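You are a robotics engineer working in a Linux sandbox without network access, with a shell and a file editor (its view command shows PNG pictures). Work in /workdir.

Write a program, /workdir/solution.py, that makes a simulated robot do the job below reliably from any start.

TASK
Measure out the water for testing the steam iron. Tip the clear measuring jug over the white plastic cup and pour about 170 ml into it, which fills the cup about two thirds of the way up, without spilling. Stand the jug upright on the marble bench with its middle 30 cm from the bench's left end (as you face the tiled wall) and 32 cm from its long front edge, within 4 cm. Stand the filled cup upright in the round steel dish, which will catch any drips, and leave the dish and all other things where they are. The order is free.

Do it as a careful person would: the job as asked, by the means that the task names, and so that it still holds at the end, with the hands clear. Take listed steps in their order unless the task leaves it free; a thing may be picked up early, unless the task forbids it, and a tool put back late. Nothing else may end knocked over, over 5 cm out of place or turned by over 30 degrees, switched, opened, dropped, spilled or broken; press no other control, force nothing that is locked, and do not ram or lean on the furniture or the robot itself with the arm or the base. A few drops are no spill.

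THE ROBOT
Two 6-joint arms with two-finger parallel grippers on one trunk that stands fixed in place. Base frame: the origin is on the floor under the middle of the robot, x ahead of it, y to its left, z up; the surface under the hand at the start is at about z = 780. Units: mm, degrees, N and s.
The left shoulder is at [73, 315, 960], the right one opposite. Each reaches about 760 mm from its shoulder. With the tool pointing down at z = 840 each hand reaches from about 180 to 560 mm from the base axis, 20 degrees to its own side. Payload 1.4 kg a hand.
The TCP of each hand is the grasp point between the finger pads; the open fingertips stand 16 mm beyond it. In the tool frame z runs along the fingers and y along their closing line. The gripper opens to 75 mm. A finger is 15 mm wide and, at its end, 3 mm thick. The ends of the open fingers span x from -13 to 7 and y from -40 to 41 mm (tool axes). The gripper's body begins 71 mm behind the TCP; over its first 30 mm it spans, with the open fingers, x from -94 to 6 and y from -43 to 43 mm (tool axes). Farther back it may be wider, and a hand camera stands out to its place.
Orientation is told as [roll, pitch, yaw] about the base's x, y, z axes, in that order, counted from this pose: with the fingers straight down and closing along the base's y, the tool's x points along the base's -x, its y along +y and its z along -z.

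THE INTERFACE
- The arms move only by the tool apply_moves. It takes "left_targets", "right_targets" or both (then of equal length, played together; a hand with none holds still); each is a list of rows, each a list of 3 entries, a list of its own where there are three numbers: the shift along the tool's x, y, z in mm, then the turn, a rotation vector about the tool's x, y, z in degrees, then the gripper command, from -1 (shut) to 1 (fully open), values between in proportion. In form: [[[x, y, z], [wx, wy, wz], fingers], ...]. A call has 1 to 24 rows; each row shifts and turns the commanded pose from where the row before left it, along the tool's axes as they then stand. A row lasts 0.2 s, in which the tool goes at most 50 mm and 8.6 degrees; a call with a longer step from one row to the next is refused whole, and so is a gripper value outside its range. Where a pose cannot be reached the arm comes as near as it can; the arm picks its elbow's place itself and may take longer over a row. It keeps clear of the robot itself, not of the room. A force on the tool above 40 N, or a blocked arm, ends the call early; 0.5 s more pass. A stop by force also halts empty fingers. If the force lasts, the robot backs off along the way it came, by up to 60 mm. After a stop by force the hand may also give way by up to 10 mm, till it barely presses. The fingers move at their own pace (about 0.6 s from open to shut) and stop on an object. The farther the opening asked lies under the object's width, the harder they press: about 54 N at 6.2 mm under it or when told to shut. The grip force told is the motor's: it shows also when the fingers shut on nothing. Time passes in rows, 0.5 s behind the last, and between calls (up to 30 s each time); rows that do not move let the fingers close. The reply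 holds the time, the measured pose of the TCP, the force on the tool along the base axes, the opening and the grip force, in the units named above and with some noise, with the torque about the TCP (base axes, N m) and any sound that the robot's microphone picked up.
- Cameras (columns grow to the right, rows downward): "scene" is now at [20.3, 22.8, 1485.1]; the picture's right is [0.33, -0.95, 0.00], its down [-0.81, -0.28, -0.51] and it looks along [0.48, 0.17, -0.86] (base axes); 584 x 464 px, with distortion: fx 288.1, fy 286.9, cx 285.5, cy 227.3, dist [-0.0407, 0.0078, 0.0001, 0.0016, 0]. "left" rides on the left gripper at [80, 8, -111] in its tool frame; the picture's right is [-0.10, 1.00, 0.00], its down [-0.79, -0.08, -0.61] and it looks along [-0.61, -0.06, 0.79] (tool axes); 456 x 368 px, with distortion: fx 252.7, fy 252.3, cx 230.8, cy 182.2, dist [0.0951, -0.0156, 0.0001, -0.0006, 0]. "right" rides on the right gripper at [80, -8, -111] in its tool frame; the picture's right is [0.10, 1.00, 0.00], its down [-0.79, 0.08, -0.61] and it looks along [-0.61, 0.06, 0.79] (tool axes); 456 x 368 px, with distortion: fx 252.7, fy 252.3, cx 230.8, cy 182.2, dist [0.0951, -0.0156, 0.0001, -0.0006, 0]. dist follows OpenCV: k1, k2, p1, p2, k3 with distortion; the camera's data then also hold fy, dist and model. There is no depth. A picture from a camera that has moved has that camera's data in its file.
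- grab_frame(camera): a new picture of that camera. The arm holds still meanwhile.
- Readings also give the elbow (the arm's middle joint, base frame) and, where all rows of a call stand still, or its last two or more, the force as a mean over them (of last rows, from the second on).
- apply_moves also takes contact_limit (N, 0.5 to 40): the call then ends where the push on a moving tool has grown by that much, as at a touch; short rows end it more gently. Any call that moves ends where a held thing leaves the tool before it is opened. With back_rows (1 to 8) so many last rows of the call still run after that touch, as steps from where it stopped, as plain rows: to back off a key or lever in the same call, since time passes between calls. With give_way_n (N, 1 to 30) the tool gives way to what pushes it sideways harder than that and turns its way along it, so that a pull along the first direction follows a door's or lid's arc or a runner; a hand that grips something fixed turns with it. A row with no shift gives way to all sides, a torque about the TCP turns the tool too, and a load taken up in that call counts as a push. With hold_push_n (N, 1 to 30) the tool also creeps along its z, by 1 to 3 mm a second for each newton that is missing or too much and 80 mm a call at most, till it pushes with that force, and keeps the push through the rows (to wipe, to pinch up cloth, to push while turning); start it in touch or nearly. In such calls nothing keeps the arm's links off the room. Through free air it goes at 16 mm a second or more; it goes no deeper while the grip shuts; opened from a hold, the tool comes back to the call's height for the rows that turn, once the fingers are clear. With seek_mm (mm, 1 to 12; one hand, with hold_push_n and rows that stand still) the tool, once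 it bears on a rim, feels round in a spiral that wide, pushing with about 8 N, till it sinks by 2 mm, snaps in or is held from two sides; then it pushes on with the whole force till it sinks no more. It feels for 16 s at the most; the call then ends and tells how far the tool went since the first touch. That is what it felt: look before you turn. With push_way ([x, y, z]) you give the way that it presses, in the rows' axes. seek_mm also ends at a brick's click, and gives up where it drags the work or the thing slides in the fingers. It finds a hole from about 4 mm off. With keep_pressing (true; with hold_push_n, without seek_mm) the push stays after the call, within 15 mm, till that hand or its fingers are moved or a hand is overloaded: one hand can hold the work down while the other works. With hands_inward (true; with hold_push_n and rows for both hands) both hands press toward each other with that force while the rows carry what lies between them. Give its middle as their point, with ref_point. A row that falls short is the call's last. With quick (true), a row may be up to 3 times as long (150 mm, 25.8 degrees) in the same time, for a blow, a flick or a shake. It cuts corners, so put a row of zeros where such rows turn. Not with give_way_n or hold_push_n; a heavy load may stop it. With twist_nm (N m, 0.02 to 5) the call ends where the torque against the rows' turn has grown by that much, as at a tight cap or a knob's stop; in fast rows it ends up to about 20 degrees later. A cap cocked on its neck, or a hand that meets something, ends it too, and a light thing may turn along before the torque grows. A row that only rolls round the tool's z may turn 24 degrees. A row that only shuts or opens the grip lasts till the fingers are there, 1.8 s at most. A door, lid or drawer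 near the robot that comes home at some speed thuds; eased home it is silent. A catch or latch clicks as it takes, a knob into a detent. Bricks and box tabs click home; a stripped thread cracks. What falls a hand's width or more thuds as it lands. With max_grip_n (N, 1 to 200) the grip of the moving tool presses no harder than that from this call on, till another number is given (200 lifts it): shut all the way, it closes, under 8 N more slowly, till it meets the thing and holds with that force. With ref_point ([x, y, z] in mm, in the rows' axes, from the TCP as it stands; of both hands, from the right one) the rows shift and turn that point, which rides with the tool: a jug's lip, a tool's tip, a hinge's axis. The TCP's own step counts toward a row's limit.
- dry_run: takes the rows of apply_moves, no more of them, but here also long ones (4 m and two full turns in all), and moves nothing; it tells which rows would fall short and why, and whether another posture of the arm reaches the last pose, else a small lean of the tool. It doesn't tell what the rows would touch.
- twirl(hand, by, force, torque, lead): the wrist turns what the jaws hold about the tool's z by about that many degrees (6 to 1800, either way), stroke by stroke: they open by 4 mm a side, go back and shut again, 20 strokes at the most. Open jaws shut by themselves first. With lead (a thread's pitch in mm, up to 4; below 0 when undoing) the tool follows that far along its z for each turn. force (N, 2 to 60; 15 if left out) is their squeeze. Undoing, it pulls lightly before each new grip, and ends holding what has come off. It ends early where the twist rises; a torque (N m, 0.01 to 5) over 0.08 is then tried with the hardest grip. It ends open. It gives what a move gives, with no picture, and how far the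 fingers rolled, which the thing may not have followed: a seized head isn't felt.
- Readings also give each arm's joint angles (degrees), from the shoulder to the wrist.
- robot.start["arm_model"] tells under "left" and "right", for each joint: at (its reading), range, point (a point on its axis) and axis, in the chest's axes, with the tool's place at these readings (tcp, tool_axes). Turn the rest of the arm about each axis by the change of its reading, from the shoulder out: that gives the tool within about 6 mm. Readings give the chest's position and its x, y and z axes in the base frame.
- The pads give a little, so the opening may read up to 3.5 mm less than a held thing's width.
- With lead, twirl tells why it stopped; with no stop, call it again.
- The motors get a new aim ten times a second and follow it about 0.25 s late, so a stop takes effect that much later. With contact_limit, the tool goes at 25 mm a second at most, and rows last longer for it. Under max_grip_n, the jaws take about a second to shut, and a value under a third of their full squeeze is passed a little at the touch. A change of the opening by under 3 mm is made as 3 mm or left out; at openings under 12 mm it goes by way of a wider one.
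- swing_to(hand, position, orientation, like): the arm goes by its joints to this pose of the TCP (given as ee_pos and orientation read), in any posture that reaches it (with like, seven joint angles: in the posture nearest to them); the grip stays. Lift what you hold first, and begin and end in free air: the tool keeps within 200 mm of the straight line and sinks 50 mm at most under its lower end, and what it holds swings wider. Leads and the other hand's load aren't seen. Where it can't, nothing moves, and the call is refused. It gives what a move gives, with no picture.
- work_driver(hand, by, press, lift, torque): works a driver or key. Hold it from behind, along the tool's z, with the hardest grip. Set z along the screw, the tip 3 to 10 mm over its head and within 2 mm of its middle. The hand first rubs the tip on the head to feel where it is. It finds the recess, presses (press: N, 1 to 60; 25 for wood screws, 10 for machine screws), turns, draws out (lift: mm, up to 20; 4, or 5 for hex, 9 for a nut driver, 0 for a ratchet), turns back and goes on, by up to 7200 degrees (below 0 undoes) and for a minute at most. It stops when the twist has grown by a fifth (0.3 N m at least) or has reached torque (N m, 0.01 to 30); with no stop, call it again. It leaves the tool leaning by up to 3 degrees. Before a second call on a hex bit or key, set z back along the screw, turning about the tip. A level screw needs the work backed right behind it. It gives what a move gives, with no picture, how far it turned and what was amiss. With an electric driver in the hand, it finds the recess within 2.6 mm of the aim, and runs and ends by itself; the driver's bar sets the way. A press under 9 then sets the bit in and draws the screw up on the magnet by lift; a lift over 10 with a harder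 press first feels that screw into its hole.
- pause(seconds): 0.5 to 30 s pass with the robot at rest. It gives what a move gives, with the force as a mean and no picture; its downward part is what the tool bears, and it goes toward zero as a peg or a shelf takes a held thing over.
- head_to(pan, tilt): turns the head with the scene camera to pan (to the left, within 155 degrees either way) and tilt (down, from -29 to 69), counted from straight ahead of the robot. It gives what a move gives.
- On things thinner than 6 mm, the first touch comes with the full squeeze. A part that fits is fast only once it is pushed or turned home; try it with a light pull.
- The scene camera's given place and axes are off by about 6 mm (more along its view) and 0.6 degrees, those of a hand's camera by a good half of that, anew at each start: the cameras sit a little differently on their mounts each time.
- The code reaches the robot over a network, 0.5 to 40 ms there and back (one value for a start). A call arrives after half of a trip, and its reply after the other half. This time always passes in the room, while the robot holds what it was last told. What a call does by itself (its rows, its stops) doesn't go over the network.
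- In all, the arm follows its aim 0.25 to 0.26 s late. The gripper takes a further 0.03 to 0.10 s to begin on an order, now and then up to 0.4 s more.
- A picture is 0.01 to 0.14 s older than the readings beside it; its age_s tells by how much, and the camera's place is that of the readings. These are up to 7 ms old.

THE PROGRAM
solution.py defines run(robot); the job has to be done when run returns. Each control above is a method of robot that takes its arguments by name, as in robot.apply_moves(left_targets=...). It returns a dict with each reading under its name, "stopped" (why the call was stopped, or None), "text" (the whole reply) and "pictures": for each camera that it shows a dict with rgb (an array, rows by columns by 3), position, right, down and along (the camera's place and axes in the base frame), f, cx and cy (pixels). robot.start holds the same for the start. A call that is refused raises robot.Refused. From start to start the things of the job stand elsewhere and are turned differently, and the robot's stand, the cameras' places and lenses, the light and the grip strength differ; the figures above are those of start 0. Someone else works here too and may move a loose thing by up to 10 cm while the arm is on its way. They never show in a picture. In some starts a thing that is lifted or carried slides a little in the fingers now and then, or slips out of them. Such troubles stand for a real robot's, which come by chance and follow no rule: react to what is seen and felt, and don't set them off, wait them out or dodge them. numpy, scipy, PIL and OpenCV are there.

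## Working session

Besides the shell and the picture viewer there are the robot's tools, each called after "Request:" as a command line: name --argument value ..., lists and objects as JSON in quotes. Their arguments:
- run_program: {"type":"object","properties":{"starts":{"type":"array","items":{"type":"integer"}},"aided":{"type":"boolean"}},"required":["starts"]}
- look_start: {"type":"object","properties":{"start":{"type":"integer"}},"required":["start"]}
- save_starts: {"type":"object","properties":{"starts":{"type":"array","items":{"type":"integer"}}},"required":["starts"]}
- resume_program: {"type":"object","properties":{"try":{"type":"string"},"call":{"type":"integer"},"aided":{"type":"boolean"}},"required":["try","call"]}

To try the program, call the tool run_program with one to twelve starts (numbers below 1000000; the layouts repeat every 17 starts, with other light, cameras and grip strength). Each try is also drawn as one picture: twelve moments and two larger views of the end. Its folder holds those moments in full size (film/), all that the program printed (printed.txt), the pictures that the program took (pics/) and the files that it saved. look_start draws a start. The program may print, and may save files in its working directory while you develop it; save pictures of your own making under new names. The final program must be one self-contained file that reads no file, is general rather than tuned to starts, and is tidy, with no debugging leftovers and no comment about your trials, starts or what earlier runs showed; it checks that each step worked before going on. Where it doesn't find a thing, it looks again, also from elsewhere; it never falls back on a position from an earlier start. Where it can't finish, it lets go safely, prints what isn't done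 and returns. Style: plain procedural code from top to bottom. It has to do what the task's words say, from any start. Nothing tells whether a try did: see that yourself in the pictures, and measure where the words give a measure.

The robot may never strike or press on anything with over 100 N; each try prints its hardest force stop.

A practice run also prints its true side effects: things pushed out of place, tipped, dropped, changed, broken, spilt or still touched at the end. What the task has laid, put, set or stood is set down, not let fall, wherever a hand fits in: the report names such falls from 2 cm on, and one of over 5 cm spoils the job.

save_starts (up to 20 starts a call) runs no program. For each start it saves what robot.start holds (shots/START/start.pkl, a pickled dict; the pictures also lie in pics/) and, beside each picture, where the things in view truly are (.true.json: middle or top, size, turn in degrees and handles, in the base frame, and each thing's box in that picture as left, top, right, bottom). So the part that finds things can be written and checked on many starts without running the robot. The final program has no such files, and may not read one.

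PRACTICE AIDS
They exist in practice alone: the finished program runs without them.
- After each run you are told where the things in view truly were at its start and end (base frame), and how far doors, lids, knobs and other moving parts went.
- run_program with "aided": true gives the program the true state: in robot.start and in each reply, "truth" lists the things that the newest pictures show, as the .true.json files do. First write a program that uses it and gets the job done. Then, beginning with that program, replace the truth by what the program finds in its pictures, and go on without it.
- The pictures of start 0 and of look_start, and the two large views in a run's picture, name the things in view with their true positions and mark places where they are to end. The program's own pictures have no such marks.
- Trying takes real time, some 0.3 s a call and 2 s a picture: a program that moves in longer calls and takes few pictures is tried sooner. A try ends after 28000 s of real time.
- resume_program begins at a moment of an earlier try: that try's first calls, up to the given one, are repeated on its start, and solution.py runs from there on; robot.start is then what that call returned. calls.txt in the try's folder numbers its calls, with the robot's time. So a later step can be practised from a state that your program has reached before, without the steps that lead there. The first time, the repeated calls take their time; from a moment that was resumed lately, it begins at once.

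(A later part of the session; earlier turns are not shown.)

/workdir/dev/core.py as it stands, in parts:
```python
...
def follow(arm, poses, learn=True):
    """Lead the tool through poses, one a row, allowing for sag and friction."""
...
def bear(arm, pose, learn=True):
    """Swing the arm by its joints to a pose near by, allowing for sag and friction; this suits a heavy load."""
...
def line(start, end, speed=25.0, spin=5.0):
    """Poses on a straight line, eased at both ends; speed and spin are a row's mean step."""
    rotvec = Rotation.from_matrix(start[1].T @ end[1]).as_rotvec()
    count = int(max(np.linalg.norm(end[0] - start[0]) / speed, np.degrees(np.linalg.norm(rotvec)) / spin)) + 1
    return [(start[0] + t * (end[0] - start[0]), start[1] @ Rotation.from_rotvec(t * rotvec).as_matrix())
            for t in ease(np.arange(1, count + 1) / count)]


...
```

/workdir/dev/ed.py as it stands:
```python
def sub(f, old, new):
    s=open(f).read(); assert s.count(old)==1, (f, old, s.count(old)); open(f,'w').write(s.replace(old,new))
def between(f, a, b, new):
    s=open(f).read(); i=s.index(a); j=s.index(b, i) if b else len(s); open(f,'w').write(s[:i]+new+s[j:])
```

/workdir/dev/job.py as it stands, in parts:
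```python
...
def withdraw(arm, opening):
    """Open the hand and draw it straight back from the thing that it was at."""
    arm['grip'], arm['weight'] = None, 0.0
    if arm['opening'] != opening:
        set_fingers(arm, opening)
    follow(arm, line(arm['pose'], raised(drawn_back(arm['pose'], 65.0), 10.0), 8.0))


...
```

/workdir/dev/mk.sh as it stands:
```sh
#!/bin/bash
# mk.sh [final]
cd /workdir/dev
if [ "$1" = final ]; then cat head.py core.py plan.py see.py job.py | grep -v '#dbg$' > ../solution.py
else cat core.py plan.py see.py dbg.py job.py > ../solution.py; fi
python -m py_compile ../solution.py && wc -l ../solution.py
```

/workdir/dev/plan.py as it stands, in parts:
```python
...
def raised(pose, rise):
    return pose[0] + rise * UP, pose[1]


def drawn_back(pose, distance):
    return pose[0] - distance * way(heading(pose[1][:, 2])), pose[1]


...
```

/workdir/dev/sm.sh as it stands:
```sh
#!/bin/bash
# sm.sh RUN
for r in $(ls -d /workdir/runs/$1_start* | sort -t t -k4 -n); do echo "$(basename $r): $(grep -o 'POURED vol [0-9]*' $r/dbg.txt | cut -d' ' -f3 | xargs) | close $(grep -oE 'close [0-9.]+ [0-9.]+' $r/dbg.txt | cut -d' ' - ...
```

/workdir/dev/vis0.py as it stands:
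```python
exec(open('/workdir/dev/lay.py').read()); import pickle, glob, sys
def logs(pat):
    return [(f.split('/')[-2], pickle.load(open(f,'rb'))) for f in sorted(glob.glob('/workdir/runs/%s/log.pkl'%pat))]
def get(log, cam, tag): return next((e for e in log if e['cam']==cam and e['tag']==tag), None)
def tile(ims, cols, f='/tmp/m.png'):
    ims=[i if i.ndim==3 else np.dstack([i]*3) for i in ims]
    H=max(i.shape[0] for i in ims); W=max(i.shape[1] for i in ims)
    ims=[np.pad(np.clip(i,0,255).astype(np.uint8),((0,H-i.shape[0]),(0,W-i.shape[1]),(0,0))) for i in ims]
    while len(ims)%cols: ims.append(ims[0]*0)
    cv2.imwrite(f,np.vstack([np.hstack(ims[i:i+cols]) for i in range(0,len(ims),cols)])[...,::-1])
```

```bash
cd /workdir/dev; for f in core plan see job; do cp $f.py old/${f}_ctx9a.py; done
python - <<'E'
from ed import *
sub('job.py', """    follow(arm, line(arm['pose'], raised(drawn_back(arm['pose'], 65.0), 10.0), 8.0))
""", """    follow(arm, line(arm['pose'], raised(drawn_back(arm['pose'], 65.0), 10.0), 8.0), False)
    bear(arm, arm['pose'], False)
""")
E
./mk.sh; cat plan.py
```

```text
1316 ../solution.py


# ---------------------------------------------------------------- planning

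BENCH_Z = 780.0
WHY = {}  #dbg
CUP_HEIGHT, CUP_TOP, CUP_FOOT, CUP_FLOOR = 100.0, 37.0, 28.0, 5.4
DISH_HEIGHT, DISH_TOP, DISH_FLOOR = 42.0, 75.0, 14.0
LIP, GRIP_POINT, JUG_CENTRE = np.array([73.5, 0.0, 145.0]), np.array([-92.0, 0.0, 72.0]), np.array([5.0, 0.0, 42.0])
JUG_MIDDLE, JUG_LEAN, JUG_LIFT, GRIP_FLEX = 6.0, 70.0, 42.0, 5.0
CAMERA_AXES = {'left': np.array([[-0.10, 1.0, 0.0], [-0.79, -0.08, -0.61], [-0.61, -0.06, 0.79]]),
               'right': np.array([[0.10, 1.0, 0.0], [-0.79, 0.08, -0.61], [-0.61, 0.06, 0.79]])}
# Balls (x, y, z, radius) that cover the hand, in the tool's axes, and the jug, in its own.
HAND_BALLS = np.array([[0, 0, 0, 20], [-15, 25, -35, 25], [-15, -25, -35, 25], [-19, 20, -88, 35], [-19, -20, -88, 35],
                       [-69, 20, -88, 35], [-69, -20, -88, 35], [-44, 0, -135, 46], [80, 0, -111, 18], [40, 0, -118, 14]], float)
JUG_BALLS = np.array([[0, 0, 55, 55], [3, 0, 105, 64], [-90, 0, 50, 15]]
                     + [[*(32 * way(angle)[:2]), 15, 19] for angle in range(0, 360, 60)], float)


def jug_axes(spout, tilt):
    return turn(UP, spout) @ turn([0, 1, 0], tilt)


def holding(jug, side, flex=GRIP_FLEX):
    """The tool pose that holds the jug (foot, spout heading, tilt) by its handle; the soft pads let it hang by flex."""
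    foot, spout, tilt = jug
    return foot + jug_axes(spout, tilt) @ GRIP_POINT, jug_axes(spout, tilt - flex) @ tool_axes(-90.0 * side, JUG_LEAN)


def held_jug(pose, side):
    """The jug (foot, spout heading, tilt) that the tool holds at this pose."""
    spout = (pose[1] @ holding((np.zeros(3), 0.0, 0.0), side)[1].T)[:, 0]
    axes = jug_axes(heading(spout), np.degrees(np.arcsin(-spout[2])))
    return pose[0] - axes @ GRIP_POINT, heading(spout), np.degrees(np.arcsin(-spout[2]))


def pouring(cup, spout, tilt, near=1.0):
    """The jug with its lip over the cup and its wall clear of the rim, or, with near below 1, still short of that and higher."""
    slope = np.radians(tilt + 10.0)
    height = (34.0 * np.cos(slope) + 14.0) / np.sin(slope) + 20.0 * (1.0 - near)
    lip = cup + (CUP_HEIGHT + height) * UP - (45.0 - 42.0 * near) * way(spout)
    return lip - jug_axes(spout, tilt) @ LIP, spout, tilt


def parked(hand, swing, reach=230.0):
    return ARM_BASE[hand] + reach * way(swing) + 50.0 * UP, tool_axes(swing, 25.0)


def raised(pose, rise):
    return pose[0] + rise * UP, pose[1]


def drawn_back(pose, distance):
    return pose[0] - distance * way(heading(pose[1][:, 2])), pose[1]


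def view_pose(hand, target, bearing, elevation, distance, spot=(0.0, -0.22), roll=0.0):
    """The tool pose from which the hand's camera has the target at this spot of its picture."""
    sight = np.cos(np.radians(elevation)) * way(bearing) - np.sin(np.radians(elevation)) * UP
    left = turn(sight, roll) @ way(bearing + 90.0)
    ray = np.array([spot[0], spot[1], 1.0]) @ CAMERA_AXES[hand]
    ray /= np.linalg.norm(ray)
    across = np.array([0.0, 1.0, 0.0]) - ray[1] * ray
    across /= np.linalg.norm(across)
    axes = np.column_stack([sight, left, np.cross(sight, left)]) @ np.array([ray, across, np.cross(ray, across)])
    return target - distance * sight - axes @ CAMERA_IN_TOOL[hand], axes


def placed(balls, point, axes):
    return np.column_stack([point + balls[:, :3] @ axes.T, balls[:, 3]])


def arm_balls(hand, pose):
    _, _, elbow, cuff, wrist, _ = arm_chain(hand, joints_for(hand, *pose)[0])[2]
    links = np.column_stack([[wrist, cuff, (elbow + 2 * cuff) / 3, (2 * elbow + cuff) / 3, elbow], [58, 50, 45, 45, 55]])
    return np.vstack([placed(HAND_BALLS, *pose), links])


def jug_balls(jug):
    return placed(JUG_BALLS, jug[0], jug_axes(jug[1], jug[2]))


def gap_between(balls, others):
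    return np.min(np.linalg.norm(balls[:, None, :3] - others[:, :3], axis=2) - balls[:, None, 3] - others[:, 3])


def obstacles(scene, *names):
    """Upright cylinders (x, y, radius, top, and how far they are drawn out to either side) for these things, the robot's plate
    and the cluttered back of the bench."""
    sizes = {'cup': (CUP_TOP, CUP_HEIGHT), 'dish': (DISH_TOP, DISH_HEIGHT), 'jug': (62.0, LIP[2])}
    rows = [[-20.0, 0.0, 145.0, 895.0, 320.0], [140.0, 0.0, 40.0, 867.0, 410.0]]
    if 'corner' in scene:
        rows.append([*(scene['corner'] + 5520.0 * way(scene['depth']))[:2], 5000.0, BENCH_Z + 300.0, 0.0])
    rows += [[*scene[name][:2], sizes[name][0], BENCH_Z + sizes[name][1], 0.0] for name in names]
    if 'jug' in names:
        rows.append([*(scene['jug'] + GRIP_POINT[0] * way(scene['spout']))[:2], 15.0, BENCH_Z + LIP[2], 0.0])
    return np.array(rows)


def gap_to(balls, things):
    apart = np.abs(balls[:, None, :2] - things[:, :2])
    beside = np.hypot(apart[..., 0], np.maximum(apart[..., 1] - things[:, 4], 0.0)) - things[:, 2]
    above = balls[:, None, 2] - things[:, 3]
    outside = np.hypot(np.maximum(beside, 0.0), np.maximum(above, 0.0))
    return np.min(outside + np.minimum(np.maximum(beside, above), 0.0) - balls[:, None, 3])


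def loaded_room(pose, weight, centre):
    """The room that the left arm has with the jug, for the pose and for its command, and how far the wrist sags."""
    q, room = joints_for('left', *pose)
    yields = sag('left', q, weight, centre)
    return min(room, joints_for('left', *arm_chain('left', q - yields)[:2])[1]), abs(yields[3])


def jug_load_centre(side):
    return tool_axes(-90.0 * side, JUG_LEAN).T @ (JUG_CENTRE - GRIP_POINT)


def best_plan(options, failing, least_room=-6.0):
    """The plan with the most merit among options (merit, room, gap, plan) that the arm can reach without touching anything."""
    options = [option for option in options if option[1] > least_room and option[2] > -10.0]
    if not options:
        raise Trouble(failing)
    return max(options, key=lambda option: option[0])[3]


def plan_travel(hand, start, goal, things):
    """Poses that take the empty hand to a goal: up, across and down, no higher than is needed to clear the things."""
    best = (-np.inf, None)
    for height in (900.0, 945.0, 990.0, 1035.0):
        first, last = [raised(pose, max(height - pose[0][2], 0.0)) for pose in (start, goal)]
        across = arc(hand, first, last)
        gap = gap_to(np.vstack([arm_balls(hand, pose) for pose in across]), things)
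        merit = min(gap, 35.0) + 3.0 * min(joints_for(hand, *first)[1], joints_for(hand, *last)[1], 2.0) - height / 50.0
        if merit > best[0]:
            best = (merit, line(start, first, 20.0) + across + line(last, goal, 15.0))
    return best[1]


def plan_look(hand, target, scene):
    """A pose from which a hand's camera looks down on a point and all round it; it varies from one look to the next."""
    options = []
    for off, elevation, distance in itertools.product(range(-40, 41, 10), (44, 52, 60), (250, 290, 330)):
        pose = view_pose(hand, target, heading(target - ARM_BASE[hand]) + off, elevation, distance, (0.0, -0.42))
        room, gap = joints_for(hand, *pose)[1], gap_to(arm_balls(hand, pose), obstacles(scene, 'cup', 'dish', 'jug'))
        odd = abs(off) / 10.0 + abs(elevation - 52.0) / 3.0 + abs(distance - 290.0) / 20.0
        options.append((2.0 * min(room, 10.0) + min(gap, 30.0) - odd + 4.0 * RANDOM.random(), room, gap - 20.0, pose))
    return best_plan(options, 'the %s hand finds no place to look from' % hand)


def standoff(hand, pose):
    """How far back from a hold the hand first looks: as far as the arm can draw in."""
    return next((back for back in (80.0, 72.0, 64.0) if joints_for(hand, *drawn_back(pose, back))[1] > 5.0), 58.0)


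def plan_side(scene):
    """From which side the jug's handle is taken: 1 with the spout to the hand's left, -1 with it to the right."""
    options = []
    for side in (1, -1):
        pose = holding((scene['jug'], scene['spout'], 0.0), side, 0.0)
        poses = [pose, drawn_back(pose, 60.0)]
        room = min(joints_for('left', *pose)[1] for pose in poses)
        gap = gap_to(np.vstack([arm_balls('left', pose) for pose in poses]), obstacles(scene, 'cup', 'dish'))
        options.append((room + min(gap, 20.0), room, gap, side))
    return best_plan(options, 'the handle of the jug is out of reach')


def open_share(cup, jug, eye):
    """The share of the cup's inner wall, where the water is to rise, that an eye sees past the jug."""
    ring = np.array([way(angle) for angle in range(0, 360, 20)])
    hull = jug[0] + np.vstack([58.0 * ring + 145.0 * UP, 52.0 * ring + 60.0 * UP, LIP]) @ jug_axes(*jug[1:]).T
    wall = np.array([cup + 32.0 * way(heading(cup - eye) + angle) + height * UP
                     for angle in range(-60, 61, 20) for height in (58.0, 74.0)])
    drop = cup[2] + CUP_HEIGHT - eye[2]
    hull, wall = [np.float32(eye + (points - eye) * drop / (points[:, 2:] - eye[2]))[:, :2] for points in (hull, wall)]
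    hull = cv2.convexHull(np.ascontiguousarray(hull))
    return np.mean([cv2.pointPolygonTest(hull, point.tolist(), True) < -3.0 and flat(point - cup[:2]) < CUP_TOP - 3.0
                    for point in wall])


def plan_watch(cup, spout, side, tilt):
    """The best pose from which the right camera sees into the cup, and the jug beside it, with its merit."""
    jugs = [pouring(cup, spout, tilt - 17.0, 0.0), pouring(cup, spout, tilt - 8.0), pouring(cup, spout, tilt + 9.0)]
    taken = np.vstack([arm_balls('left', holding(jug, side)) for jug in jugs] + [jug_balls(jug) for jug in jugs])
    ring = np.array([way(angle) for angle in range(0, 360, 45)])
    cup_points = np.vstack([cup + CUP_HEIGHT * UP + 45.0 * ring, cup + 34.0 * ring])
    jug_points = jugs[0][0] + np.vstack([58.0 * ring + 145.0 * UP, 52.0 * ring + 70.0 * UP]) @ jug_axes(*jugs[0][1:]).T
    best = (-np.inf, None)
    for ahead, elevation, distance in itertools.product((15, 0, 30, -15, 45), (56, 51, 46), (290, 330, 250)):
        bearing = spout + side * (90.0 + ahead)
        eye = cup + CUP_HEIGHT * UP - distance * (np.cos(np.radians(elevation)) * way(bearing) - np.sin(np.radians(elevation)) * UP)
        sight = 25.0 * (open_share(cup, jugs[2], eye) - 1.0) - distance / 20.0 + elevation / 4.0 - abs(ahead - 20.0) / 15.0
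        for spot, roll in itertools.product(((0.3, -0.3), (0.15, -0.4), (0.0, -0.45), (-0.3, -0.3)), range(-75, 76, 15)):
            pose = view_pose('right', cup + CUP_HEIGHT * UP, bearing, elevation, distance, spot, roll)
            local = (np.vstack([cup_points, jug_points]) - eye) @ pose[1] @ CAMERA_AXES['right'].T
            x, y = local[:, 0] / local[:, 2], local[:, 1] / local[:, 2]
            free = (np.abs(x) < 0.8) & (y > -0.66) & (y < np.minimum(np.abs(x) - 0.19, 0.25))
            merit = sight + 30.0 * free[:8].mean() + 10.0 * free[8:16].mean() + 30.0 * min(free[16:].mean(), 0.75)
            room = joints_for('right', *pose)[1] if merit > best[0] else 0.0
            gap = gap_between(arm_balls('right', pose), taken) if room > 8.0 else 0.0
            merit += 0.8 * min(gap - 45.0, 0.0) + 0.3 * min(room - 16.0, 0.0)
            if gap > 22.0 and merit > best[0]:
                best = (merit, pose)
                WHY[round(spout)] = (round(merit), ahead, elevation, distance, spot, roll, round(room), round(gap), round(open_share(cup, jugs[2], eye), 2), free[:8].mean(), free[8:16].mean(), free[16:].mean())  #dbg
    return best


def plan_pour(scene, side, weight, tilt):
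    """The spout's heading for pouring and the right hand's pose for watching it."""
    cup, options = scene['cup'], []
    for off in range(-60, 11, 5):
        spout = heading(cup - ARM_BASE['left']) + off + 90.0 * side
        jugs = [pouring(cup, spout, tilt - 17.0, 0.0), pouring(cup, spout, tilt), pouring(cup, spout, tilt + 12.0)]
        rooms, sags = zip(*[loaded_room(holding(jug, side), weight, jug_load_centre(side)) for jug in jugs])
        gap = min(gap_to(np.vstack([arm_balls('left', holding(jug, side)), jug_balls(jug)]), obstacles(scene, 'dish')) for jug in jugs)
        if min(rooms) > 4.0 and gap > 5.0:
            options.append((2.0 * min(min(rooms) - 16.0, 0.0) + min(gap - 25.0, 0.0) - 4.0 * sags[0], spout))
    best = (-np.inf, None, None)
    for merit, spout in sorted(options, reverse=True):
        if merit + 54.0 > best[0]:
            sight, pose = plan_watch(cup, spout, side, tilt)
            best = max(best, (merit + sight, spout, pose), key=lambda plan: plan[0])
    if best[2] is None:
        raise Trouble('the cup stands where the jug cannot be tipped over it')
    return best[1:]


def jug_way(start, end, side, level, bulge):
    """Jug poses from start to end, upright at this level in between; the wrist swings about the arm's base, on a bulging way."""
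    ends = []
    for jug in (start, end):
        grip, toward = holding(jug, side)[0], jug[1] - 90.0 * side
        reach = grip - 140.0 * way(toward) - ARM_BASE['left']
        rise = grip[2] - BENCH_Z - GRIP_POINT[2] - level
        ends.append(np.array([heading(reach), flat(reach), wrap(toward - heading(reach)), rise, jug[2]]))
    jugs = []
    for t in np.linspace(0.0, 1.0, 25):
        swing, reach, off = ends[0][:3] + ease(t) * (ends[1][:3] - ends[0][:3]) + np.sin(np.pi * ease(t)) * np.array(bulge)
        rise, tilt = ease(1.0 - t / 0.35) * ends[0][3:] + ease((t - 0.65) / 0.35) * ends[1][3:]
        grip = ARM_BASE['left'] + reach * way(swing) + 140.0 * way(swing + off)
        grip[2], spout = BENCH_Z + GRIP_POINT[2] + level + rise, swing + off + 90.0 * side
        jugs.append((grip - jug_axes(spout, tilt) @ GRIP_POINT, spout, tilt))
    return jugs


def plan_carry(start, end, side, weight, things, other_arm):
    """Tool poses, a short step apart, that take the jug from start to end on a clear way: low over the bench, if there is one."""
    ways = itertools.product((JUG_LIFT, 80.0, 145.0), (0.0, 12.0, -12.0), (0.0, -35.0, -70.0, -105.0), (0.0, 20.0, 40.0, -20.0))
    ways = sorted((level / 4.0 + np.linalg.norm(np.divide(bulge, [12.0, 35.0, 20.0])), level, bulge) for level, *bulge in ways)
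    best = (-np.inf, None)
    for cost, level, bulge in ways:
        if 55.0 - cost < best[0]:
            break
        jugs = jug_way(start, end, side, level, bulge)
        balls = np.vstack([jug_balls(jug) for jug in jugs[3:-3]])
        if min(gap_to(balls, things), 35.0) + 20.0 - cost < best[0]:
            continue
        poses = [holding(jug, side) for jug in jugs]
        room = min(loaded_room(pose, weight, jug_load_centre(side))[0] for pose in poses[2:-2:2])
        balls = np.vstack([balls] + [arm_balls('left', pose) for pose in poses[4:-4:2]])
        gap = min(gap_to(balls, things), gap_between(balls, other_arm))
        merit = min(gap, 35.0) + min(gap - 20.0, 0.0) + 2.0 * min(room, 10.0) + 4.0 * min(room - 4.0, 0.0) - cost
        if merit > best[0]:
            best = (merit, poses)
            WHY['carry'] = 'L%d b%s gap%d room%d' % (level, [int(b) for b in bulge], gap, room)  #dbg
    return thinned(best[1], 40.0, 8.0)


def thinned(poses, step, spin):
    """A path's poses after the first, evenly spaced."""
    points, turns = np.array([pose[0] for pose in poses]), Rotation.from_matrix([pose[1] for pose in poses])
    angles = np.degrees((turns[1:] * turns[:-1].inv()).magnitude())
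    lengths = np.maximum(np.linalg.norm(np.diff(points, axis=0), axis=1) / step, angles / spin)
    marks = np.concatenate([[0.0], np.cumsum(lengths + 1e-6)])
    picks = np.linspace(0.0, marks[-1], int(marks[-1]) + 2)[1:]
    points = np.column_stack([np.interp(picks, marks, column) for column in points.T])
    return list(zip(points, Slerp(marks, turns)(picks).as_matrix()))


def plan_stand(scene, side, weight):
    """The jug standing at its place, turned so that the hand can draw back from it, and take it again with ease."""
    goal, options = scene['goal'], []
    for off in range(-60, 61, 5):
        spout = heading(goal - ARM_BASE['left']) + off + 90.0 * side
        jug = (goal + JUG_MIDDLE * way(spout), spout, 0.0)
        pose = holding(jug, side)
        back = drawn_back(pose, 70.0)
        room = loaded_room(raised(pose, 30.0), weight, jug_load_centre(side))[0]
        gap = gap_to(np.vstack([arm_balls('left', pose), arm_balls('left', back)]), obstacles(scene, 'cup', 'dish'))
        options.append((min(room, joints_for('left', *back)[1], 20.0) + min(gap, 35.0) - abs(off + 10.0 * side) / 10.0, jug))
    return max(options, key=lambda option: option[0])[1]


def cup_pose(foot, toward, lean, back=0.0):
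    """The right tool pose that holds the cup by its sides, or that stands back from there."""
    return foot + 55.0 * UP - (4.0 + back) * way(toward), tool_axes(toward, lean)


def plan_cup(scene):
    """The lean of the right tool, and its headings for taking the cup and for standing it in the dish."""
    plans = []
    for lean in (66.0, 58.0):
        ends = []
        for foot, others in ((scene['cup'], ('jug', 'dish')), (scene['dish'] + DISH_FLOOR * UP, ('jug',))):
            options = []
            for off in range(-70, 71, 5):
                toward = heading(foot - ARM_BASE['right']) + off
                poses = [cup_pose(foot + rise * UP, toward, lean, back) for back, rise in ((0, 0), (0, 80), (70, 0), (70, 60))]
                room = min(joints_for('right', *pose)[1] for pose in poses)
                gap = gap_to(np.vstack([arm_balls('right', pose) for pose in poses]), obstacles(scene, *others))
                options.append((min(room, 14.0) - 14.0 + 0.7 * min(gap - 25.0, 0.0) - abs(off) / 25.0, room, gap, toward))
            ends.append(max(options))
        merit, room, gap, _ = np.min(ends, axis=0)
        plans.append((merit + lean / 2.0, room, gap, (lean, ends[0][3], ends[1][3])))
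    return best_plan(plans, 'the cup or the dish is out of reach', -20.0)


def beside_dish(start, end, scene):
    """The last pose on the right tool's straight way over the bench at which the cup and the hand are still clear of the dish."""
    clear = start
    for pose in line(start, end, 8.0):
        if flat(pose[0] - end[0]) < DISH_TOP + CUP_TOP + 30.0 or gap_to(arm_balls('right', pose), obstacles(scene, 'dish')) < 15.0:
            break
        clear = pose
    return clear
```

Request:
run_program --starts '[73,79,53,39,82,83]' --aided true

```text
start 73: the program ran to its end; ended at 329 s after 198 calls; force stops 0; side effects: none; picture: runs/066_start73/film.png
truly, at the start (base frame, mm): measuring jug middle [535.0, 290.0, 852.0], turned -82.0 degrees; plastic cup middle [482.0, 39.0, 830.0], turned 11.0 degrees; marble bench top top [710.0, 110.0, 780.0], turned -90.0 degrees; screw dish top [393.0, -173.0, 794.0], turned -89.0 degrees; steel parts dish middle [393.0, -173.0, 801.0], turned -89.0 degrees
truly, at the end (base frame, mm): measuring jug middle [591.0, 202.0, 852.0], turned -124.0 degrees; plastic cup middle [386.0, -174.0, 844.0], turned 27.0 degrees; marble bench top top [710.0, 110.0, 780.0], turned -90.0 degrees
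truly, parts that move: large fibre router front antenna turns from 4 (shut) to 95 (open) degrees: 4.4 at the start, 4.4 to 4.4 on the way, 4.4 at the end

start 79: the program ran to its end; ended at 195 s after 143 calls; force stops 0; side effects: none; picture: runs/066_start79/film.png
truly, at the start (base frame, mm): measuring jug middle [422.0, 161.0, 852.0], turned -162.0 degrees; plastic cup middle [415.0, -47.0, 830.0], turned 115.0 degrees; marble bench top top [760.0, 60.0, 780.0], turned -90.0 degrees; screw dish top [509.0, -297.0, 794.0], turned -166.0 degrees; steel parts dish middle [509.0, -297.0, 801.0], turned -166.0 degrees
truly, at the end (base frame, mm): measuring jug middle [656.0, 145.0, 852.0], turned -109.0 degrees; plastic cup middle [513.0, -306.0, 844.0], turned 70.0 degrees; marble bench top top [760.0, 60.0, 780.0], turned -90.0 degrees; screw dish top [509.0, -297.0, 794.0], turned -166.0 degrees
truly, parts that move: large fibre router front antenna turns from 4 (shut) to 95 (open) degrees: 4.4 at the start, 4.4 to 4.4 on the way, 4.4 at the end; bit case lid turns from 0 (shut) to 165 (open) degrees: -0 at the start, -0 to -0 on the way, -0 at the end

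start 53: the program ran to its end; ended at 203 s after 147 calls; force stops 0; side effects: none; picture: runs/066_start53/film.png
truly, at the start (base frame, mm): measuring jug middle [471.0, 197.0, 852.0], turned 102.0 degrees; plastic cup middle [566.0, -99.0, 830.0], turned 93.0 degrees; marble bench top top [778.0, 226.0, 780.0], turned -45.0 degrees; screw dish top [762.0, -167.0, 794.0], turned -18.0 degrees; steel parts dish middle [762.0, -167.0, 801.0], turned -18.0 degrees
truly, at the end (base frame, mm): measuring jug middle [637.0, 224.0, 852.0], turned 87.0 degrees; plastic cup middle [763.0, -167.0, 844.0], turned 81.0 degrees; marble bench top top [778.0, 226.0, 780.0], turned -45.0 degrees; screw dish top [762.0, -167.0, 794.0], turned -18.0 degrees
truly, parts that move: large fibre router front antenna turns from 4 (shut) to 95 (open) degrees: 4.4 at the start, 4.4 to 4.4 on the way, 4.4 at the end

start 39: the program ran to its end; ended at 193 s after 140 calls; force stops 0; side effects: none; picture: runs/066_start39/film.png
truly, at the start (base frame, mm): measuring jug middle [535.0, 290.0, 852.0], turned -82.0 degrees; plastic cup middle [482.0, 39.0, 830.0], turned 11.0 degrees; marble bench top top [710.0, 110.0, 780.0], turned -90.0 degrees; screw dish top [393.0, -173.0, 794.0], turned -89.0 degrees; steel parts dish middle [393.0, -173.0, 801.0], turned -89.0 degrees
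truly, at the end (base frame, mm): measuring jug middle [597.0, 205.0, 852.0], turned -126.0 degrees; plastic cup middle [385.0, -176.0, 844.0], turned 35.0 degrees; marble bench top top [710.0, 110.0, 780.0], turned -90.0 degrees
truly, parts that move: large fibre router front antenna turns from 4 (shut) to 95 (open) degrees: 4.4 at the start, 4.4 to 4.4 on the way, 4.4 at the end

start 82: the program ran to its end; ended at 190 s after 144 calls; force stops 0; side effects: none; picture: runs/066_start82/film.png
truly, at the start (base frame, mm): measuring jug middle [532.0, 253.0, 852.0], turned 37.0 degrees; plastic cup middle [430.0, 71.0, 830.0], turned -112.0 degrees; marble bench top top [760.0, 160.0, 780.0], turned -90.0 degrees; screw dish top [406.0, -160.0, 794.0], turned 63.0 degrees; steel parts dish middle [406.0, -160.0, 801.0], turned 63.0 degrees
truly, at the end (base frame, mm): measuring jug middle [652.0, 249.0, 852.0], turned 94.0 degrees; plastic cup middle [409.0, -157.0, 844.0], turned -108.0 degrees; marble bench top top [760.0, 160.0, 780.0], turned -90.0 degrees
truly, parts that move: large fibre router front antenna turns from 4 (shut) to 95 (open) degrees: 4.4 at the start, 4.4 to 4.4 on the way, 4.4 at the end

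start 83: the program ran to its end; ended at 194 s after 145 calls; force stops 0; side effects: none; picture: runs/066_start83/film.png
truly, at the start (base frame, mm): measuring jug middle [428.0, 267.0, 852.0], turned 118.0 degrees; plastic cup middle [473.0, -24.0, 830.0], turned 48.0 degrees; marble bench top top [710.0, 160.0, 780.0], turned -90.0 degrees; screw dish top [430.0, -216.0, 794.0], turned -20.0 degrees; steel parts dish middle [430.0, -216.0, 801.0], turned -20.0 degrees; iron heel cover middle [842.0, -393.0, 813.0], turned -112.0 degrees
truly, at the end (base frame, mm): measuring jug middle [614.0, 246.0, 852.0], turned 89.0 degrees; plastic cup middle [432.0, -218.0, 844.0], turned 59.0 degrees; marble bench top top [710.0, 160.0, 780.0], turned -90.0 degrees; screw dish top [430.0, -216.0, 794.0], turned -20.0 degrees
truly, parts that move: large fibre router front antenna turns from 4 (shut) to 95 (open) degrees: 4.4 at the start, 4.4 to 4.4 on the way, 4.4 at the end; bit case lid turns from 0 (shut) to 165 (open) degrees: -0 at the start, -0 to -0 on the way, -0 at the end
```

```bash
cd /workdir/dev; ./sm.sh 066; grep -c ANCHOR ../runs/066_*/dbg.txt; cat see.py
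```

```text
066_start39: 169 | close 0.43 0.35 0.68 0.65 0.69 | over 0.46 | watch 0.71 | jugfit 0.51 cupfit 0.55
066_start53: 169 | close 0.63 0.57 0.68 0.64 0.68 | over 0.68 | watch 0.66 | jugfit 0.36 cupfit 0.61
066_start73: 175 | close 0.54 0.48 0.64 0.69 0.7 | over 0.56 | watch 0.66 | jugfit 0.46 cupfit 0.57
066_start79: 174 | close 0.53 0.42 0.63 0.71 0.72 | over 0.56 | watch 0.7 | jugfit 0.46 cupfit 0.63
066_start82: 175 | close 0.57 0.56 0.71 0.71 0.64 | over 0.55 | watch 0.74 | jugfit 0.40 cupfit 0.60
066_start83: 170 | close 0.5 0.56 0.68 0.7 0.65 | over 0.53 | watch 0.64 | jugfit 0.42 cupfit 0.57
../runs/066_start39/dbg.txt:0
../runs/066_start53/dbg.txt:0
../runs/066_start73/dbg.txt:0
../runs/066_start79/dbg.txt:0
../runs/066_start82/dbg.txt:0
../runs/066_start83/dbg.txt:0


# ---------------------------------------------------------------- seeing

JUG_FOOT, JUG_TOP, JUG_WALL, JUG_FLOOR = 48.1, 58.7, 1.8, 4.0
SPOUT_REACH, SPOUT_WIDTH, USUAL_LEVEL = 12.0, 17.5, 80.0
HANDLE_LINE = np.vstack([[[-60.0, 131.5], [-68.0, 131.5], [-75.7, 131.5], [-82.6, 130.2], [-88.8, 126.1], [-92.9, 119.9]],
                         np.linspace([-94.2, 113.0], [-91.5, 32.0], 10)])
HANDLE_THICK, HANDLE_WIDE, HANDLE_ROUND = 4.8, 10.0, 3.0
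# Corners of a finger (from its inner face) and of the gripper's body, in the tool's axes.
FINGER = np.array([[8.2, 25.0, -62.0], [3.7, 7.0, -4.0], [3.7, 3.7, 17.0], [-14.2, 1.0, 14.0], [-34.0, -1.3, -38.0],
                   [5.0, 0.0, -70.0], [5.0, 27.0, -70.0]])
GRIPPER_BODY = np.array([[x, y, z] for x, z in ((10.0, -66.0), (30.0, -85.0)) for y in (-45.0, 45.0)])


def study(picture):
    """A picture without its distortion, as maps of lightness, of tint toward teal and of edge directions, from blurred to sharp."""
    lens = np.array([[picture['f'], 0.0, picture['cx']], [0.0, picture['fy'], picture['cy']], [0.0, 0.0, 1.0]])
    maps = cv2.initUndistortRectifyMap(lens, np.array(picture['dist'], float), None, lens, picture['rgb'].shape[1::-1], cv2.CV_32FC1)
    logs = np.log(cv2.GaussianBlur(picture['rgb'].astype(np.float32), (0, 0), 0.6) + 12.0)
    inside = cv2.erode(cv2.remap(np.ones_like(logs[..., 0]), *maps, cv2.INTER_NEAREST), np.ones((3, 3)))
    logs = cv2.remap(logs, *maps, cv2.INTER_LINEAR, borderMode=cv2.BORDER_REPLICATE)
    gx, gy = cv2.Sobel(logs, -1, 1, 0) / 8.0, cv2.Sobel(logs, -1, 0, 1) / 8.0
    xx, xy, yy = (gx * gx).mean(axis=2), (gx * gy).mean(axis=2), (gy * gy).mean(axis=2)
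    usual = xx + yy + cv2.GaussianBlur(xx + yy, (0, 0), 2.0) + 15.0 * np.percentile((xx + yy)[inside > 0], 25) + 0.004 ** 2
    edges = np.dstack([1.5 * (yy - xx) / usual, -3.0 * xy / usual, inside]) * inside[..., None]
    return {'position': np.array(picture['position'], float),
            'lens': lens @ np.array([picture['right'], picture['down'], picture['along']]),
            'edges': [cv2.GaussianBlur(edges, (0, 0), blur) for blur in (3.0, 1.6, 0.6)],
            'light': logs.mean(axis=2), 'teal': logs[..., 1:].mean(axis=2) - logs[..., 0]}


def project(picture, points):
    """The pixels (column, row) of points in the base frame."""
    points = np.asarray(points, np.float32)
    camera = np.column_stack([picture['lens'], -picture['lens'] @ picture['position']])
    return cv2.perspectiveTransform(points.reshape(-1, 1, 3), camera).reshape(*points.shape[:-1], 2)


def sample(image, pixels, outside=0.0):
    return cv2.remap(image, pixels, None, cv2.INTER_LINEAR, borderValue=(outside,) * 4)


def circle(radius, height, first=0.0, last=360.0, count=36):
    angles = np.radians(np.linspace(first, last, count + 1))
    return np.column_stack([radius * np.cos(angles), radius * np.sin(angles), height + 0.0 * angles])


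def pieces_of(curves):
    return np.concatenate([np.stack([curve[:-1], curve[1:]], axis=1) for curve in curves])


def flanks(foot, top, height, eye, count):
    """The two sides of a tapered vessel as the eye sees them, and the near arc of its foot."""
    spread = np.degrees(np.arccos(np.clip((foot + (top - foot) * eye[2] / height) / flat(eye), -1.0, 1.0)))
    first, last = heading(eye) - spread, heading(eye) + spread
    sides = [np.linspace(foot * way(angle), top * way(angle) + height * UP, count + 1) for angle in (first, last)]
    return sides + [circle(foot, 0.5, first, last, count)]


def jug_radius(height):
    return JUG_FOOT + (JUG_TOP - JUG_FOOT) * height / LIP[2]


# Each outline is a list of curves in the thing's own axes, as seen from an eye given in those axes.

def cup_outline(eye):
    half = 180.0 if eye[2] > CUP_HEIGHT else 75.0
    rim = circle(CUP_TOP - 0.8, CUP_HEIGHT, heading(eye) - half, heading(eye) + half, int(half / 5.0))
    return [rim] + flanks(CUP_FOOT, CUP_TOP, CUP_HEIGHT - 3.0, eye, 10)


def near_cup_outline(eye):
    """From close above, both edges of the cup's rim show."""
    rim = [circle(radius, CUP_HEIGHT - 0.5, count=30) for radius in (34.5, 38.0)]
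    return rim + flanks(CUP_FOOT, CUP_TOP - 0.5, CUP_HEIGHT - 3.0, eye, 10)


def dish_outline(eye):
    return [circle(DISH_TOP - 1.0, DISH_HEIGHT - 3.5), circle(63.5, DISH_FLOOR, heading(eye) + 80.0, heading(eye) + 280.0, 20)]


def body_outline(eye):
    return [circle(JUG_TOP, LIP[2], count=60)] + flanks(JUG_FOOT, JUG_TOP, LIP[2], eye, 16)


def water_outline(eye, level):
    """The edge of the water in the upright jug; from below, the water itself bends the far half out of place."""
    half = 180.0 if eye[2] > level else 72.0
    return [circle(jug_radius(level) - JUG_WALL, level, heading(eye) - half, heading(eye) + half, int(half / 5.0))]


def jug_outline(eye):
    spout = SPOUT_REACH * np.exp(-(np.linspace(-180.0, 180.0, 61) / SPOUT_WIDTH) ** 2)
    centre = np.insert(HANDLE_LINE, 1, 0.0, axis=1)
    along = np.gradient(centre, axis=0)
    outward, normal = np.cross(along, [0.0, 1.0, 0.0]), np.cross(along, eye - centre)
    outward, normal = [vectors / np.linalg.norm(vectors, axis=1, keepdims=True) for vectors in (outward, normal)]
    facing = np.sign(np.sum(normal * outward, axis=1, keepdims=True))
    offset = (HANDLE_ROUND * normal + (HANDLE_THICK - HANDLE_ROUND) * facing * outward
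              + (HANDLE_WIDE - HANDLE_ROUND) * np.sign(normal * [0.0, 1.0, 0.0]))
    floor = [circle(JUG_FOOT - 2.4, JUG_FLOOR, heading(eye) - 70.0, heading(eye) + 70.0, 12)] if eye[2] < USUAL_LEVEL else []
    return [circle(JUG_TOP + spout, LIP[2], -180.0, 180.0, 60), centre + offset, centre - offset] + body_outline(eye)[1:] + floor


# What the head's camera looks for, the fit from which a scan has found it, and the fit from which no further look is needed.
OUTLINES = {'dish': dish_outline, 'cup': cup_outline, 'jug': body_outline}
FOUND = {'dish': 0.5, 'cup': 0.36, 'jug': 0.35}
SURE = {'dish': 0.3, 'cup': 0.42, 'jug': 0.43}


def agreement(picture, pieces, sharpness):
    """How well placed pieces of outline lie along the picture's edges, from -1 to 1, and the share of them that is in view."""
    ends = project(picture, pieces)
    dx, dy = np.moveaxis(ends[..., 1, :] - ends[..., 0, :], -1, 0)
    edges = sample(picture['edges'][sharpness], (ends[..., 0, :] + ends[..., 1, :]) / 2.0)
    along = (edges[..., 0] * (dx * dx - dy * dy) + edges[..., 1] * 2.0 * dx * dy) / (dx * dx + dy * dy + 1e-9)
    return along.mean(axis=1), edges[..., 2].mean(axis=1)


def fit(picture, outline, foot, axes, spread, level=None, rounds=18, count=240):
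    """The pose near the given one at which an outline lies best on the picture's edges, found by narrowing random tries.

    spread holds what may be expected of the shifts (mm) and turns (degrees) in the base frame, and of the jug's water level.
    """
    random, middle = RANDOM, np.array([0.0, 0.0, 60.0])
    mean, scatter = np.zeros(7), np.eye(7)
    for step in range(rounds + 1):
        tries = np.vstack([mean, random.multivariate_normal(mean, scatter, count * (step < rounds))])
        changes = tries * spread
        turned = Rotation.from_rotvec(changes[:, 3:6], degrees=True).as_matrix() @ axes
        feet = foot + axes @ middle + changes[:, :3] - turned @ middle
        eye = (picture['position'] - feet[0]) @ turned[0]
        water = water_outline(eye, level) if level else []
        pieces = pieces_of(outline(eye) + water)
        pieces = (pieces.reshape(-1, 3) @ turned.transpose(0, 2, 1) + feet[:, None]).reshape(len(feet), -1, 2, 3)
        if level:
            pieces[:, 1 - len(water[0]):] += (turned[:, :, 2] * changes[:, 6:])[:, None, None]
        scores, shown = agreement(picture, pieces, min(3 * step // rounds, 2))
        best = tries[np.argsort(0.002 * np.sum(tries ** 2, axis=1) - scores)[:count // 8]]
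        mean, scatter = best.mean(axis=0), 0.3 * scatter + 0.7 * (best - mean).T @ (best - mean) / len(best)
    return {'foot': feet[0], 'axes': turned[0], 'level': level and level + changes[0, 6], 'score': scores[0] / max(shown[0], 0.55)}


def best_of(fits):
    return max(fits, key=lambda found: found['score'])


def search(picture, outline, foot, axes, spread, level=None, rounds=21, count=400):
    """The best fit of a thing in a hand's picture when the camera may point some degrees away from where it is read to."""
    camera = picture['position']
    sight, eye = foot + 60.0 * UP - camera, (camera - foot) @ axes
    across = way(heading(sight) + 90.0)
    angles = np.array(list(itertools.product(np.arange(-11.0, 11.1, 0.8), repeat=2)))
    turns = Rotation.from_rotvec(angles @ [across, np.cross(sight, across) / np.linalg.norm(sight)], degrees=True).as_matrix()
    pieces = pieces_of(outline(eye) + (water_outline(eye, level) if level else [])) @ axes.T + foot - camera
    scores = agreement(picture, pieces @ turns.transpose(0, 2, 1)[:, None] + camera, 0)[0]
    fits = [fit(picture, outline, foot, axes, spread, level, rounds, count)]
    for _ in range(3):
        best = np.argmax(scores)
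        swung = camera + turns[best] @ (foot - camera), turns[best] @ axes
        fits.append(fit(picture, outline, *swung, np.multiply(spread, 0.7), level, rounds, count))
        scores[np.linalg.norm(angles - angles[best], axis=1) < 2.5] = -1.0
    note('[%s]' % ' '.join('%.2f' % f['score'] for f in fits), end=' ')  #dbg
    return best_of(fits)


def fit_handle(picture, body):
    """The fit of the whole jug, from a fit of its round body and a search for its handle and spout."""
    turns = [body['axes'] @ turn(UP, angle) for angle in range(0, 360, 3)]
    pieces = [pieces_of(jug_outline((picture['position'] - body['foot']) @ axes)) @ axes.T + body['foot'] for axes in turns]
    scores = agreement(picture, np.array(pieces), 1)[0]
    peaks = [k for k in np.argsort(-scores) if scores[k] >= max(scores[k - 1], scores[(k + 1) % len(scores)])]
    return best_of([fit(picture, jug_outline, body['foot'], turns[k], [3, 3, 3, 1.5, 1.5, 3, 2], body['level'], 12, 160)
                    for k in peaks[:3]])


def hand_picture(arm):
    """A picture of the hand's camera. Open fingers tell where the camera truly sits; the gripper's own edges are blotted out."""
    picture, pose = study(arm['robot'].grab_frame(camera=arm['hand'])['pictures'][arm['hand']]), measured(arm)
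    fingers = [(FINGER + [0.0, width(arm) / 2.0, 0.0]) * [1.0, side, 1.0] for side in (1.0, -1.0)]
    if width(arm) > 30.0:
        edges = [np.linspace(finger[k], finger[k + 1], 9) for finger in fingers for k in (0, 1, 3)]
        found = fit(picture, lambda eye: edges, *pose, [2.5, 2.5, 2.5, 0, 0, 0, 0], None, 12, 160)
        if found['score'] > 0.45:
            picture['position'] = picture['position'] + pose[0] - found['foot']
    free = np.ones(picture['light'].shape, np.float32)
    for corners in fingers + [GRIPPER_BODY]:
        cv2.fillConvexPoly(free, cv2.convexHull(project(picture, pose[0] + corners @ pose[1].T).astype(np.int32)), 0.0)
    picture['edges'] = [edges * cv2.erode(free, np.ones((7, 7)))[..., None] for edges in picture['edges']]
    return picture


def find_bench(picture):
    """The bench's front left corner, where two long edges of its light top meet, the heading of its depth and the jug's goal.

    The result is empty if no such corner shows.
    """
    cell, half = 5.0, 260
    x, y = np.meshgrid(*[cell * np.arange(-half, half + 1)] * 2, indexing='ij')
    plan = sample(picture['light'], project(picture, np.dstack([x, y, np.full(x.shape, BENCH_Z)])), np.nan)
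    brightest, best, bench = np.nanpercentile(plan, 95), 0.5, {}
    for depth in np.arange(-80.0, 80.1, 1.0):
        turned = cv2.warpAffine(plan, cv2.getRotationMatrix2D((half, half), -depth, 1.0), plan.shape, borderValue=np.nan)
        light = np.clip((turned - brightest + 1.1) / 0.4, 0.0, 1.0)
        front = np.clip((np.roll(turned, -1, 0) - np.roll(turned, 1, 0)) / 0.25, -1.0, 1.0) * np.roll(light, -2, 0)
        end = np.clip((np.roll(turned, 1, 1) - np.roll(turned, -1, 1)) / 0.25, -1.0, 1.0) * np.roll(light, 2, 1)
        front = cv2.blur(np.nan_to_num(front), (160, 1), anchor=(159, 0), borderType=cv2.BORDER_CONSTANT)
        end = cv2.blur(np.nan_to_num(end), (1, 140), anchor=(0, 0), borderType=cv2.BORDER_CONSTANT)
        scores = (np.maximum(front, 0.0) * np.maximum(end, 0.0))[half:]
        ahead, aside = np.unravel_index(np.argmax(scores), scores.shape)
        if scores[ahead, aside] > best:
            best, corner = scores[ahead, aside], cell * (ahead * way(depth) + (aside - half) * way(depth + 90.0)) + BENCH_Z * UP
            goal = corner + GOAL_FROM_FRONT * way(depth) + GOAL_FROM_END * way(depth - 90.0)
            bench = {'corner': corner, 'depth': depth, 'goal': goal}
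    return bench


def likeness(picture, name, feet, turned, level):
    """From 0 to 1: whether the jug's water, the inside of the cup or the wall of the dish is as dark and tinted as it should be."""
    round_cup = np.vstack([circle(48.0, CUP_HEIGHT, 70.0, 290.0), circle(42.0, 0.0, -110.0, 110.0)])
    part, beside, light, teal = {
        'jug': (circle(40.0, level), circle(72.0, level), -0.27, 0.04),
        'cup': (circle(34.0, 78.0, 130.0, 230.0), round_cup, -0.27, -0.06),
        'dish': (circle(69.0, 26.0, 100.0, 260.0), circle(50.0, DISH_FLOOR), -0.8, -0.08)}[name]
    part, beside = [project(picture, ring[::2] @ turned.transpose(0, 2, 1) + feet[:, None]) for ring in (part, beside)]
    shares = [(np.median(sample(picture[kind], part), axis=1) - np.percentile(sample(picture[kind], beside), rank, axis=1)) / usual
              for kind, rank, usual in (('light', 70, light), ('teal', 50, teal))]
    return np.prod(np.interp(shares, [0.0, 0.5, 1.8, 2.6], [0.0, 1.0, 1.0, 0.0]), axis=0)


def scan(picture, name, places, level):
    """The best fit of the jug, the cup or the dish standing at one of these places; None if it isn't seen there."""
    outline, water = OUTLINES[name], level if name == 'jug' else None
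    eyes = picture['position'] - places
    turned = Rotation.from_euler('z', np.arctan2(eyes[:, 1], eyes[:, 0])[:, None]).as_matrix()
    alike = likeness(picture, name, places, turned, level)
    kept = np.argsort(-alike)[:1500]
    pieces = pieces_of(outline(np.array([np.median(np.hypot(eyes[kept, 0], eyes[kept, 1])), 0.0, eyes[0, 2]])))
    scores = alike[kept] * agreement(picture, pieces @ turned[kept].transpose(0, 2, 1)[:, None] + places[kept, None, None], 1)[0]
    fits = []
    for _ in range(3):
        best = kept[np.argmax(scores)]
        found = fit(picture, outline, places[best], turned[best], [5, 5, 1.5, 0, 0, 0, 8], water, 9, 120)
        fits.append(dict(found, score=found['score'] * likeness(picture, name, found['foot'][None], turned[best][None], level)[0]))
        scores[np.linalg.norm(places[kept] - places[best], axis=1) < 25.0] = -1.0
    return best_of(fits) if best_of(fits)['score'] > FOUND[name] else None


def in_place(picture, name, place, level):
    """The fit of a thing where it was last known to stand, though it is partly hidden or looks odd there; None if it isn't there."""
    spread, enough = (2, 0.25) if name == 'dish' else (6, 0.45)
    found = fit(picture, OUTLINES[name], place, np.eye(3), [spread, spread, 0, 0, 0, 0, 4], level if name == 'jug' else None)
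    return found if found['score'] > enough and flat(found['foot'] - place) < 4.0 * spread else None


def cup_inside(height):
    return CUP_FOOT - 1.5 + (CUP_TOP - CUP_FOOT) * height / CUP_HEIGHT


def waterline(picture, cup):
    """The height of the water in the cup, where its far wall turns darker and more teal; 0 if none shows."""
    eye = (picture['position'] - cup['foot']) @ cup['axes']
    angles, heights = np.radians(heading(eye) + np.arange(110.0, 251.0, 2.5))[:, None], np.arange(0.0, 95.0, 0.5)
    wall = np.dstack([cup_inside(heights) * np.cos(angles), cup_inside(heights) * np.sin(angles), heights + 0.0 * angles])
    at_rim = wall + (eye - wall) * ((CUP_HEIGHT - heights) / (eye[2] - heights))[:, None]
    shown = cv2.erode(np.uint8(np.hypot(at_rim[..., 0], at_rim[..., 1]) < CUP_TOP - 2.5), np.ones((1, 13))) * (heights > 14.0)
    pixels = project(picture, wall @ cup['axes'].T + cup['foot'])
    kernel = np.concatenate([np.ones(8), [0.0], -np.ones(8)])[None] / 8.0
    teal, light = [np.sum(np.tanh(cv2.filter2D(sample(picture[kind], pixels), -1, kernel) / usual) * shown, axis=0)
                   / np.maximum(shown.sum(axis=0), 15) for kind, usual in (('teal', 0.04), ('light', -0.1))]
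    steps = np.sqrt(np.maximum(teal, 0.0) * np.maximum(light, 0.0))
    note('wl %.2f' % steps.max(), end=' ')  #dbg
    return float(heights[np.argmax(steps)]) if steps.max() > 0.38 else 0.0
```

```bash
cd /workdir/dev; ./mk.sh final; cd ..; grep -n -i -E "dbg|note\(|WHY|TRUTH|spy|open\(|pickle|start [0-9]|trial|debug" solution.py; python -m pyflakes solution.py 2>&1 | head; awk 'length>140' solution.py | wc -l; ls runs/066_start83 | head -20; ls runs/066_start83/pics | head -8; cat dev/vis.py | head -60
```

```text
1254 ../solution.py
python3.13: No module named pyflakes
0
calls.txt
dbg.txt
film
film.png
log.pkl
pics
printed.txt
replies.txt
solution.py
000_left.json
000_left.png
000_right.json
000_right.png
000_scene.json
000_scene.png
008_scene.json
008_scene.png
exec(open('/workdir/dev/vis0.py').read()); exec(open('/workdir/dev/see.py').read()); import time
def draw(pic, kind, f, sc=2, col=(255, 0, 0), im=None):
    if im is None: im = cv2.resize(pic['rgb'], None, fx=sc, fy=sc, interpolation=cv2.INTER_CUBIC)
    P = pieces_of(kind((pic['position'] - f['foot']) @ f['axes']) + (water_outline((pic['position'] - f['foot']) @ f['axes'], f['level']) if f.get('level') else [])).mean(1) @ f['axes'].T + f['foot']
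    for u in project(pic, P): cv2.circle(im, (int(round(u[0] * sc + sc / 2 - .5)), int(round(u[1] * sc + sc / 2 - .5))), 1, col, -1)
    return im
def crop(im, pic, P, half, sc=2):
    u = project(pic, P) * sc; return cv2.getRectSubPix(im, (2 * half, 2 * half), (float(int(u[0])) + .5, float(int(u[1])) + .5))
def bystart(pat): return sorted(logs(pat), key=lambda k: int(k[0].split('start')[1]))
def true_jug(e, log):
    for ee in log[:[id(y) for y in log].index(id(e)) + 1][::-1]:
        for t in ee['truth'] or []:
            if 'jug' in t['name']:
                sp = t['yaw'] + 180; ax = jug_axes(sp, t['tilt'])
                return np.array(t['handles'][0]) - ax @ [-93, 0, 80], sp, t['tilt']
def rv(A, B): return Rotation.from_matrix(A @ B.T).as_rotvec(degrees=True)

def hv(e):
    r = e['arms'][e['cam']]['r']; return hand_picture({'hand': e['cam'], 'reading': r, 'robot': type('R', (), {'grab_frame': staticmethod(lambda camera: {'pictures': {camera: e['pic']}})})})

_study = study
def study(pic):
    p = _study(pic); K = np.array([[pic['f'], 0.0, pic['cx']], [0.0, pic['fy'], pic['cy']], [0.0, 0.0, 1.0]])
    p['rgb'] = cv2.undistort(pic['rgb'], K, np.array(pic['dist'], float)); return p

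def note(*a, **k): pass
```

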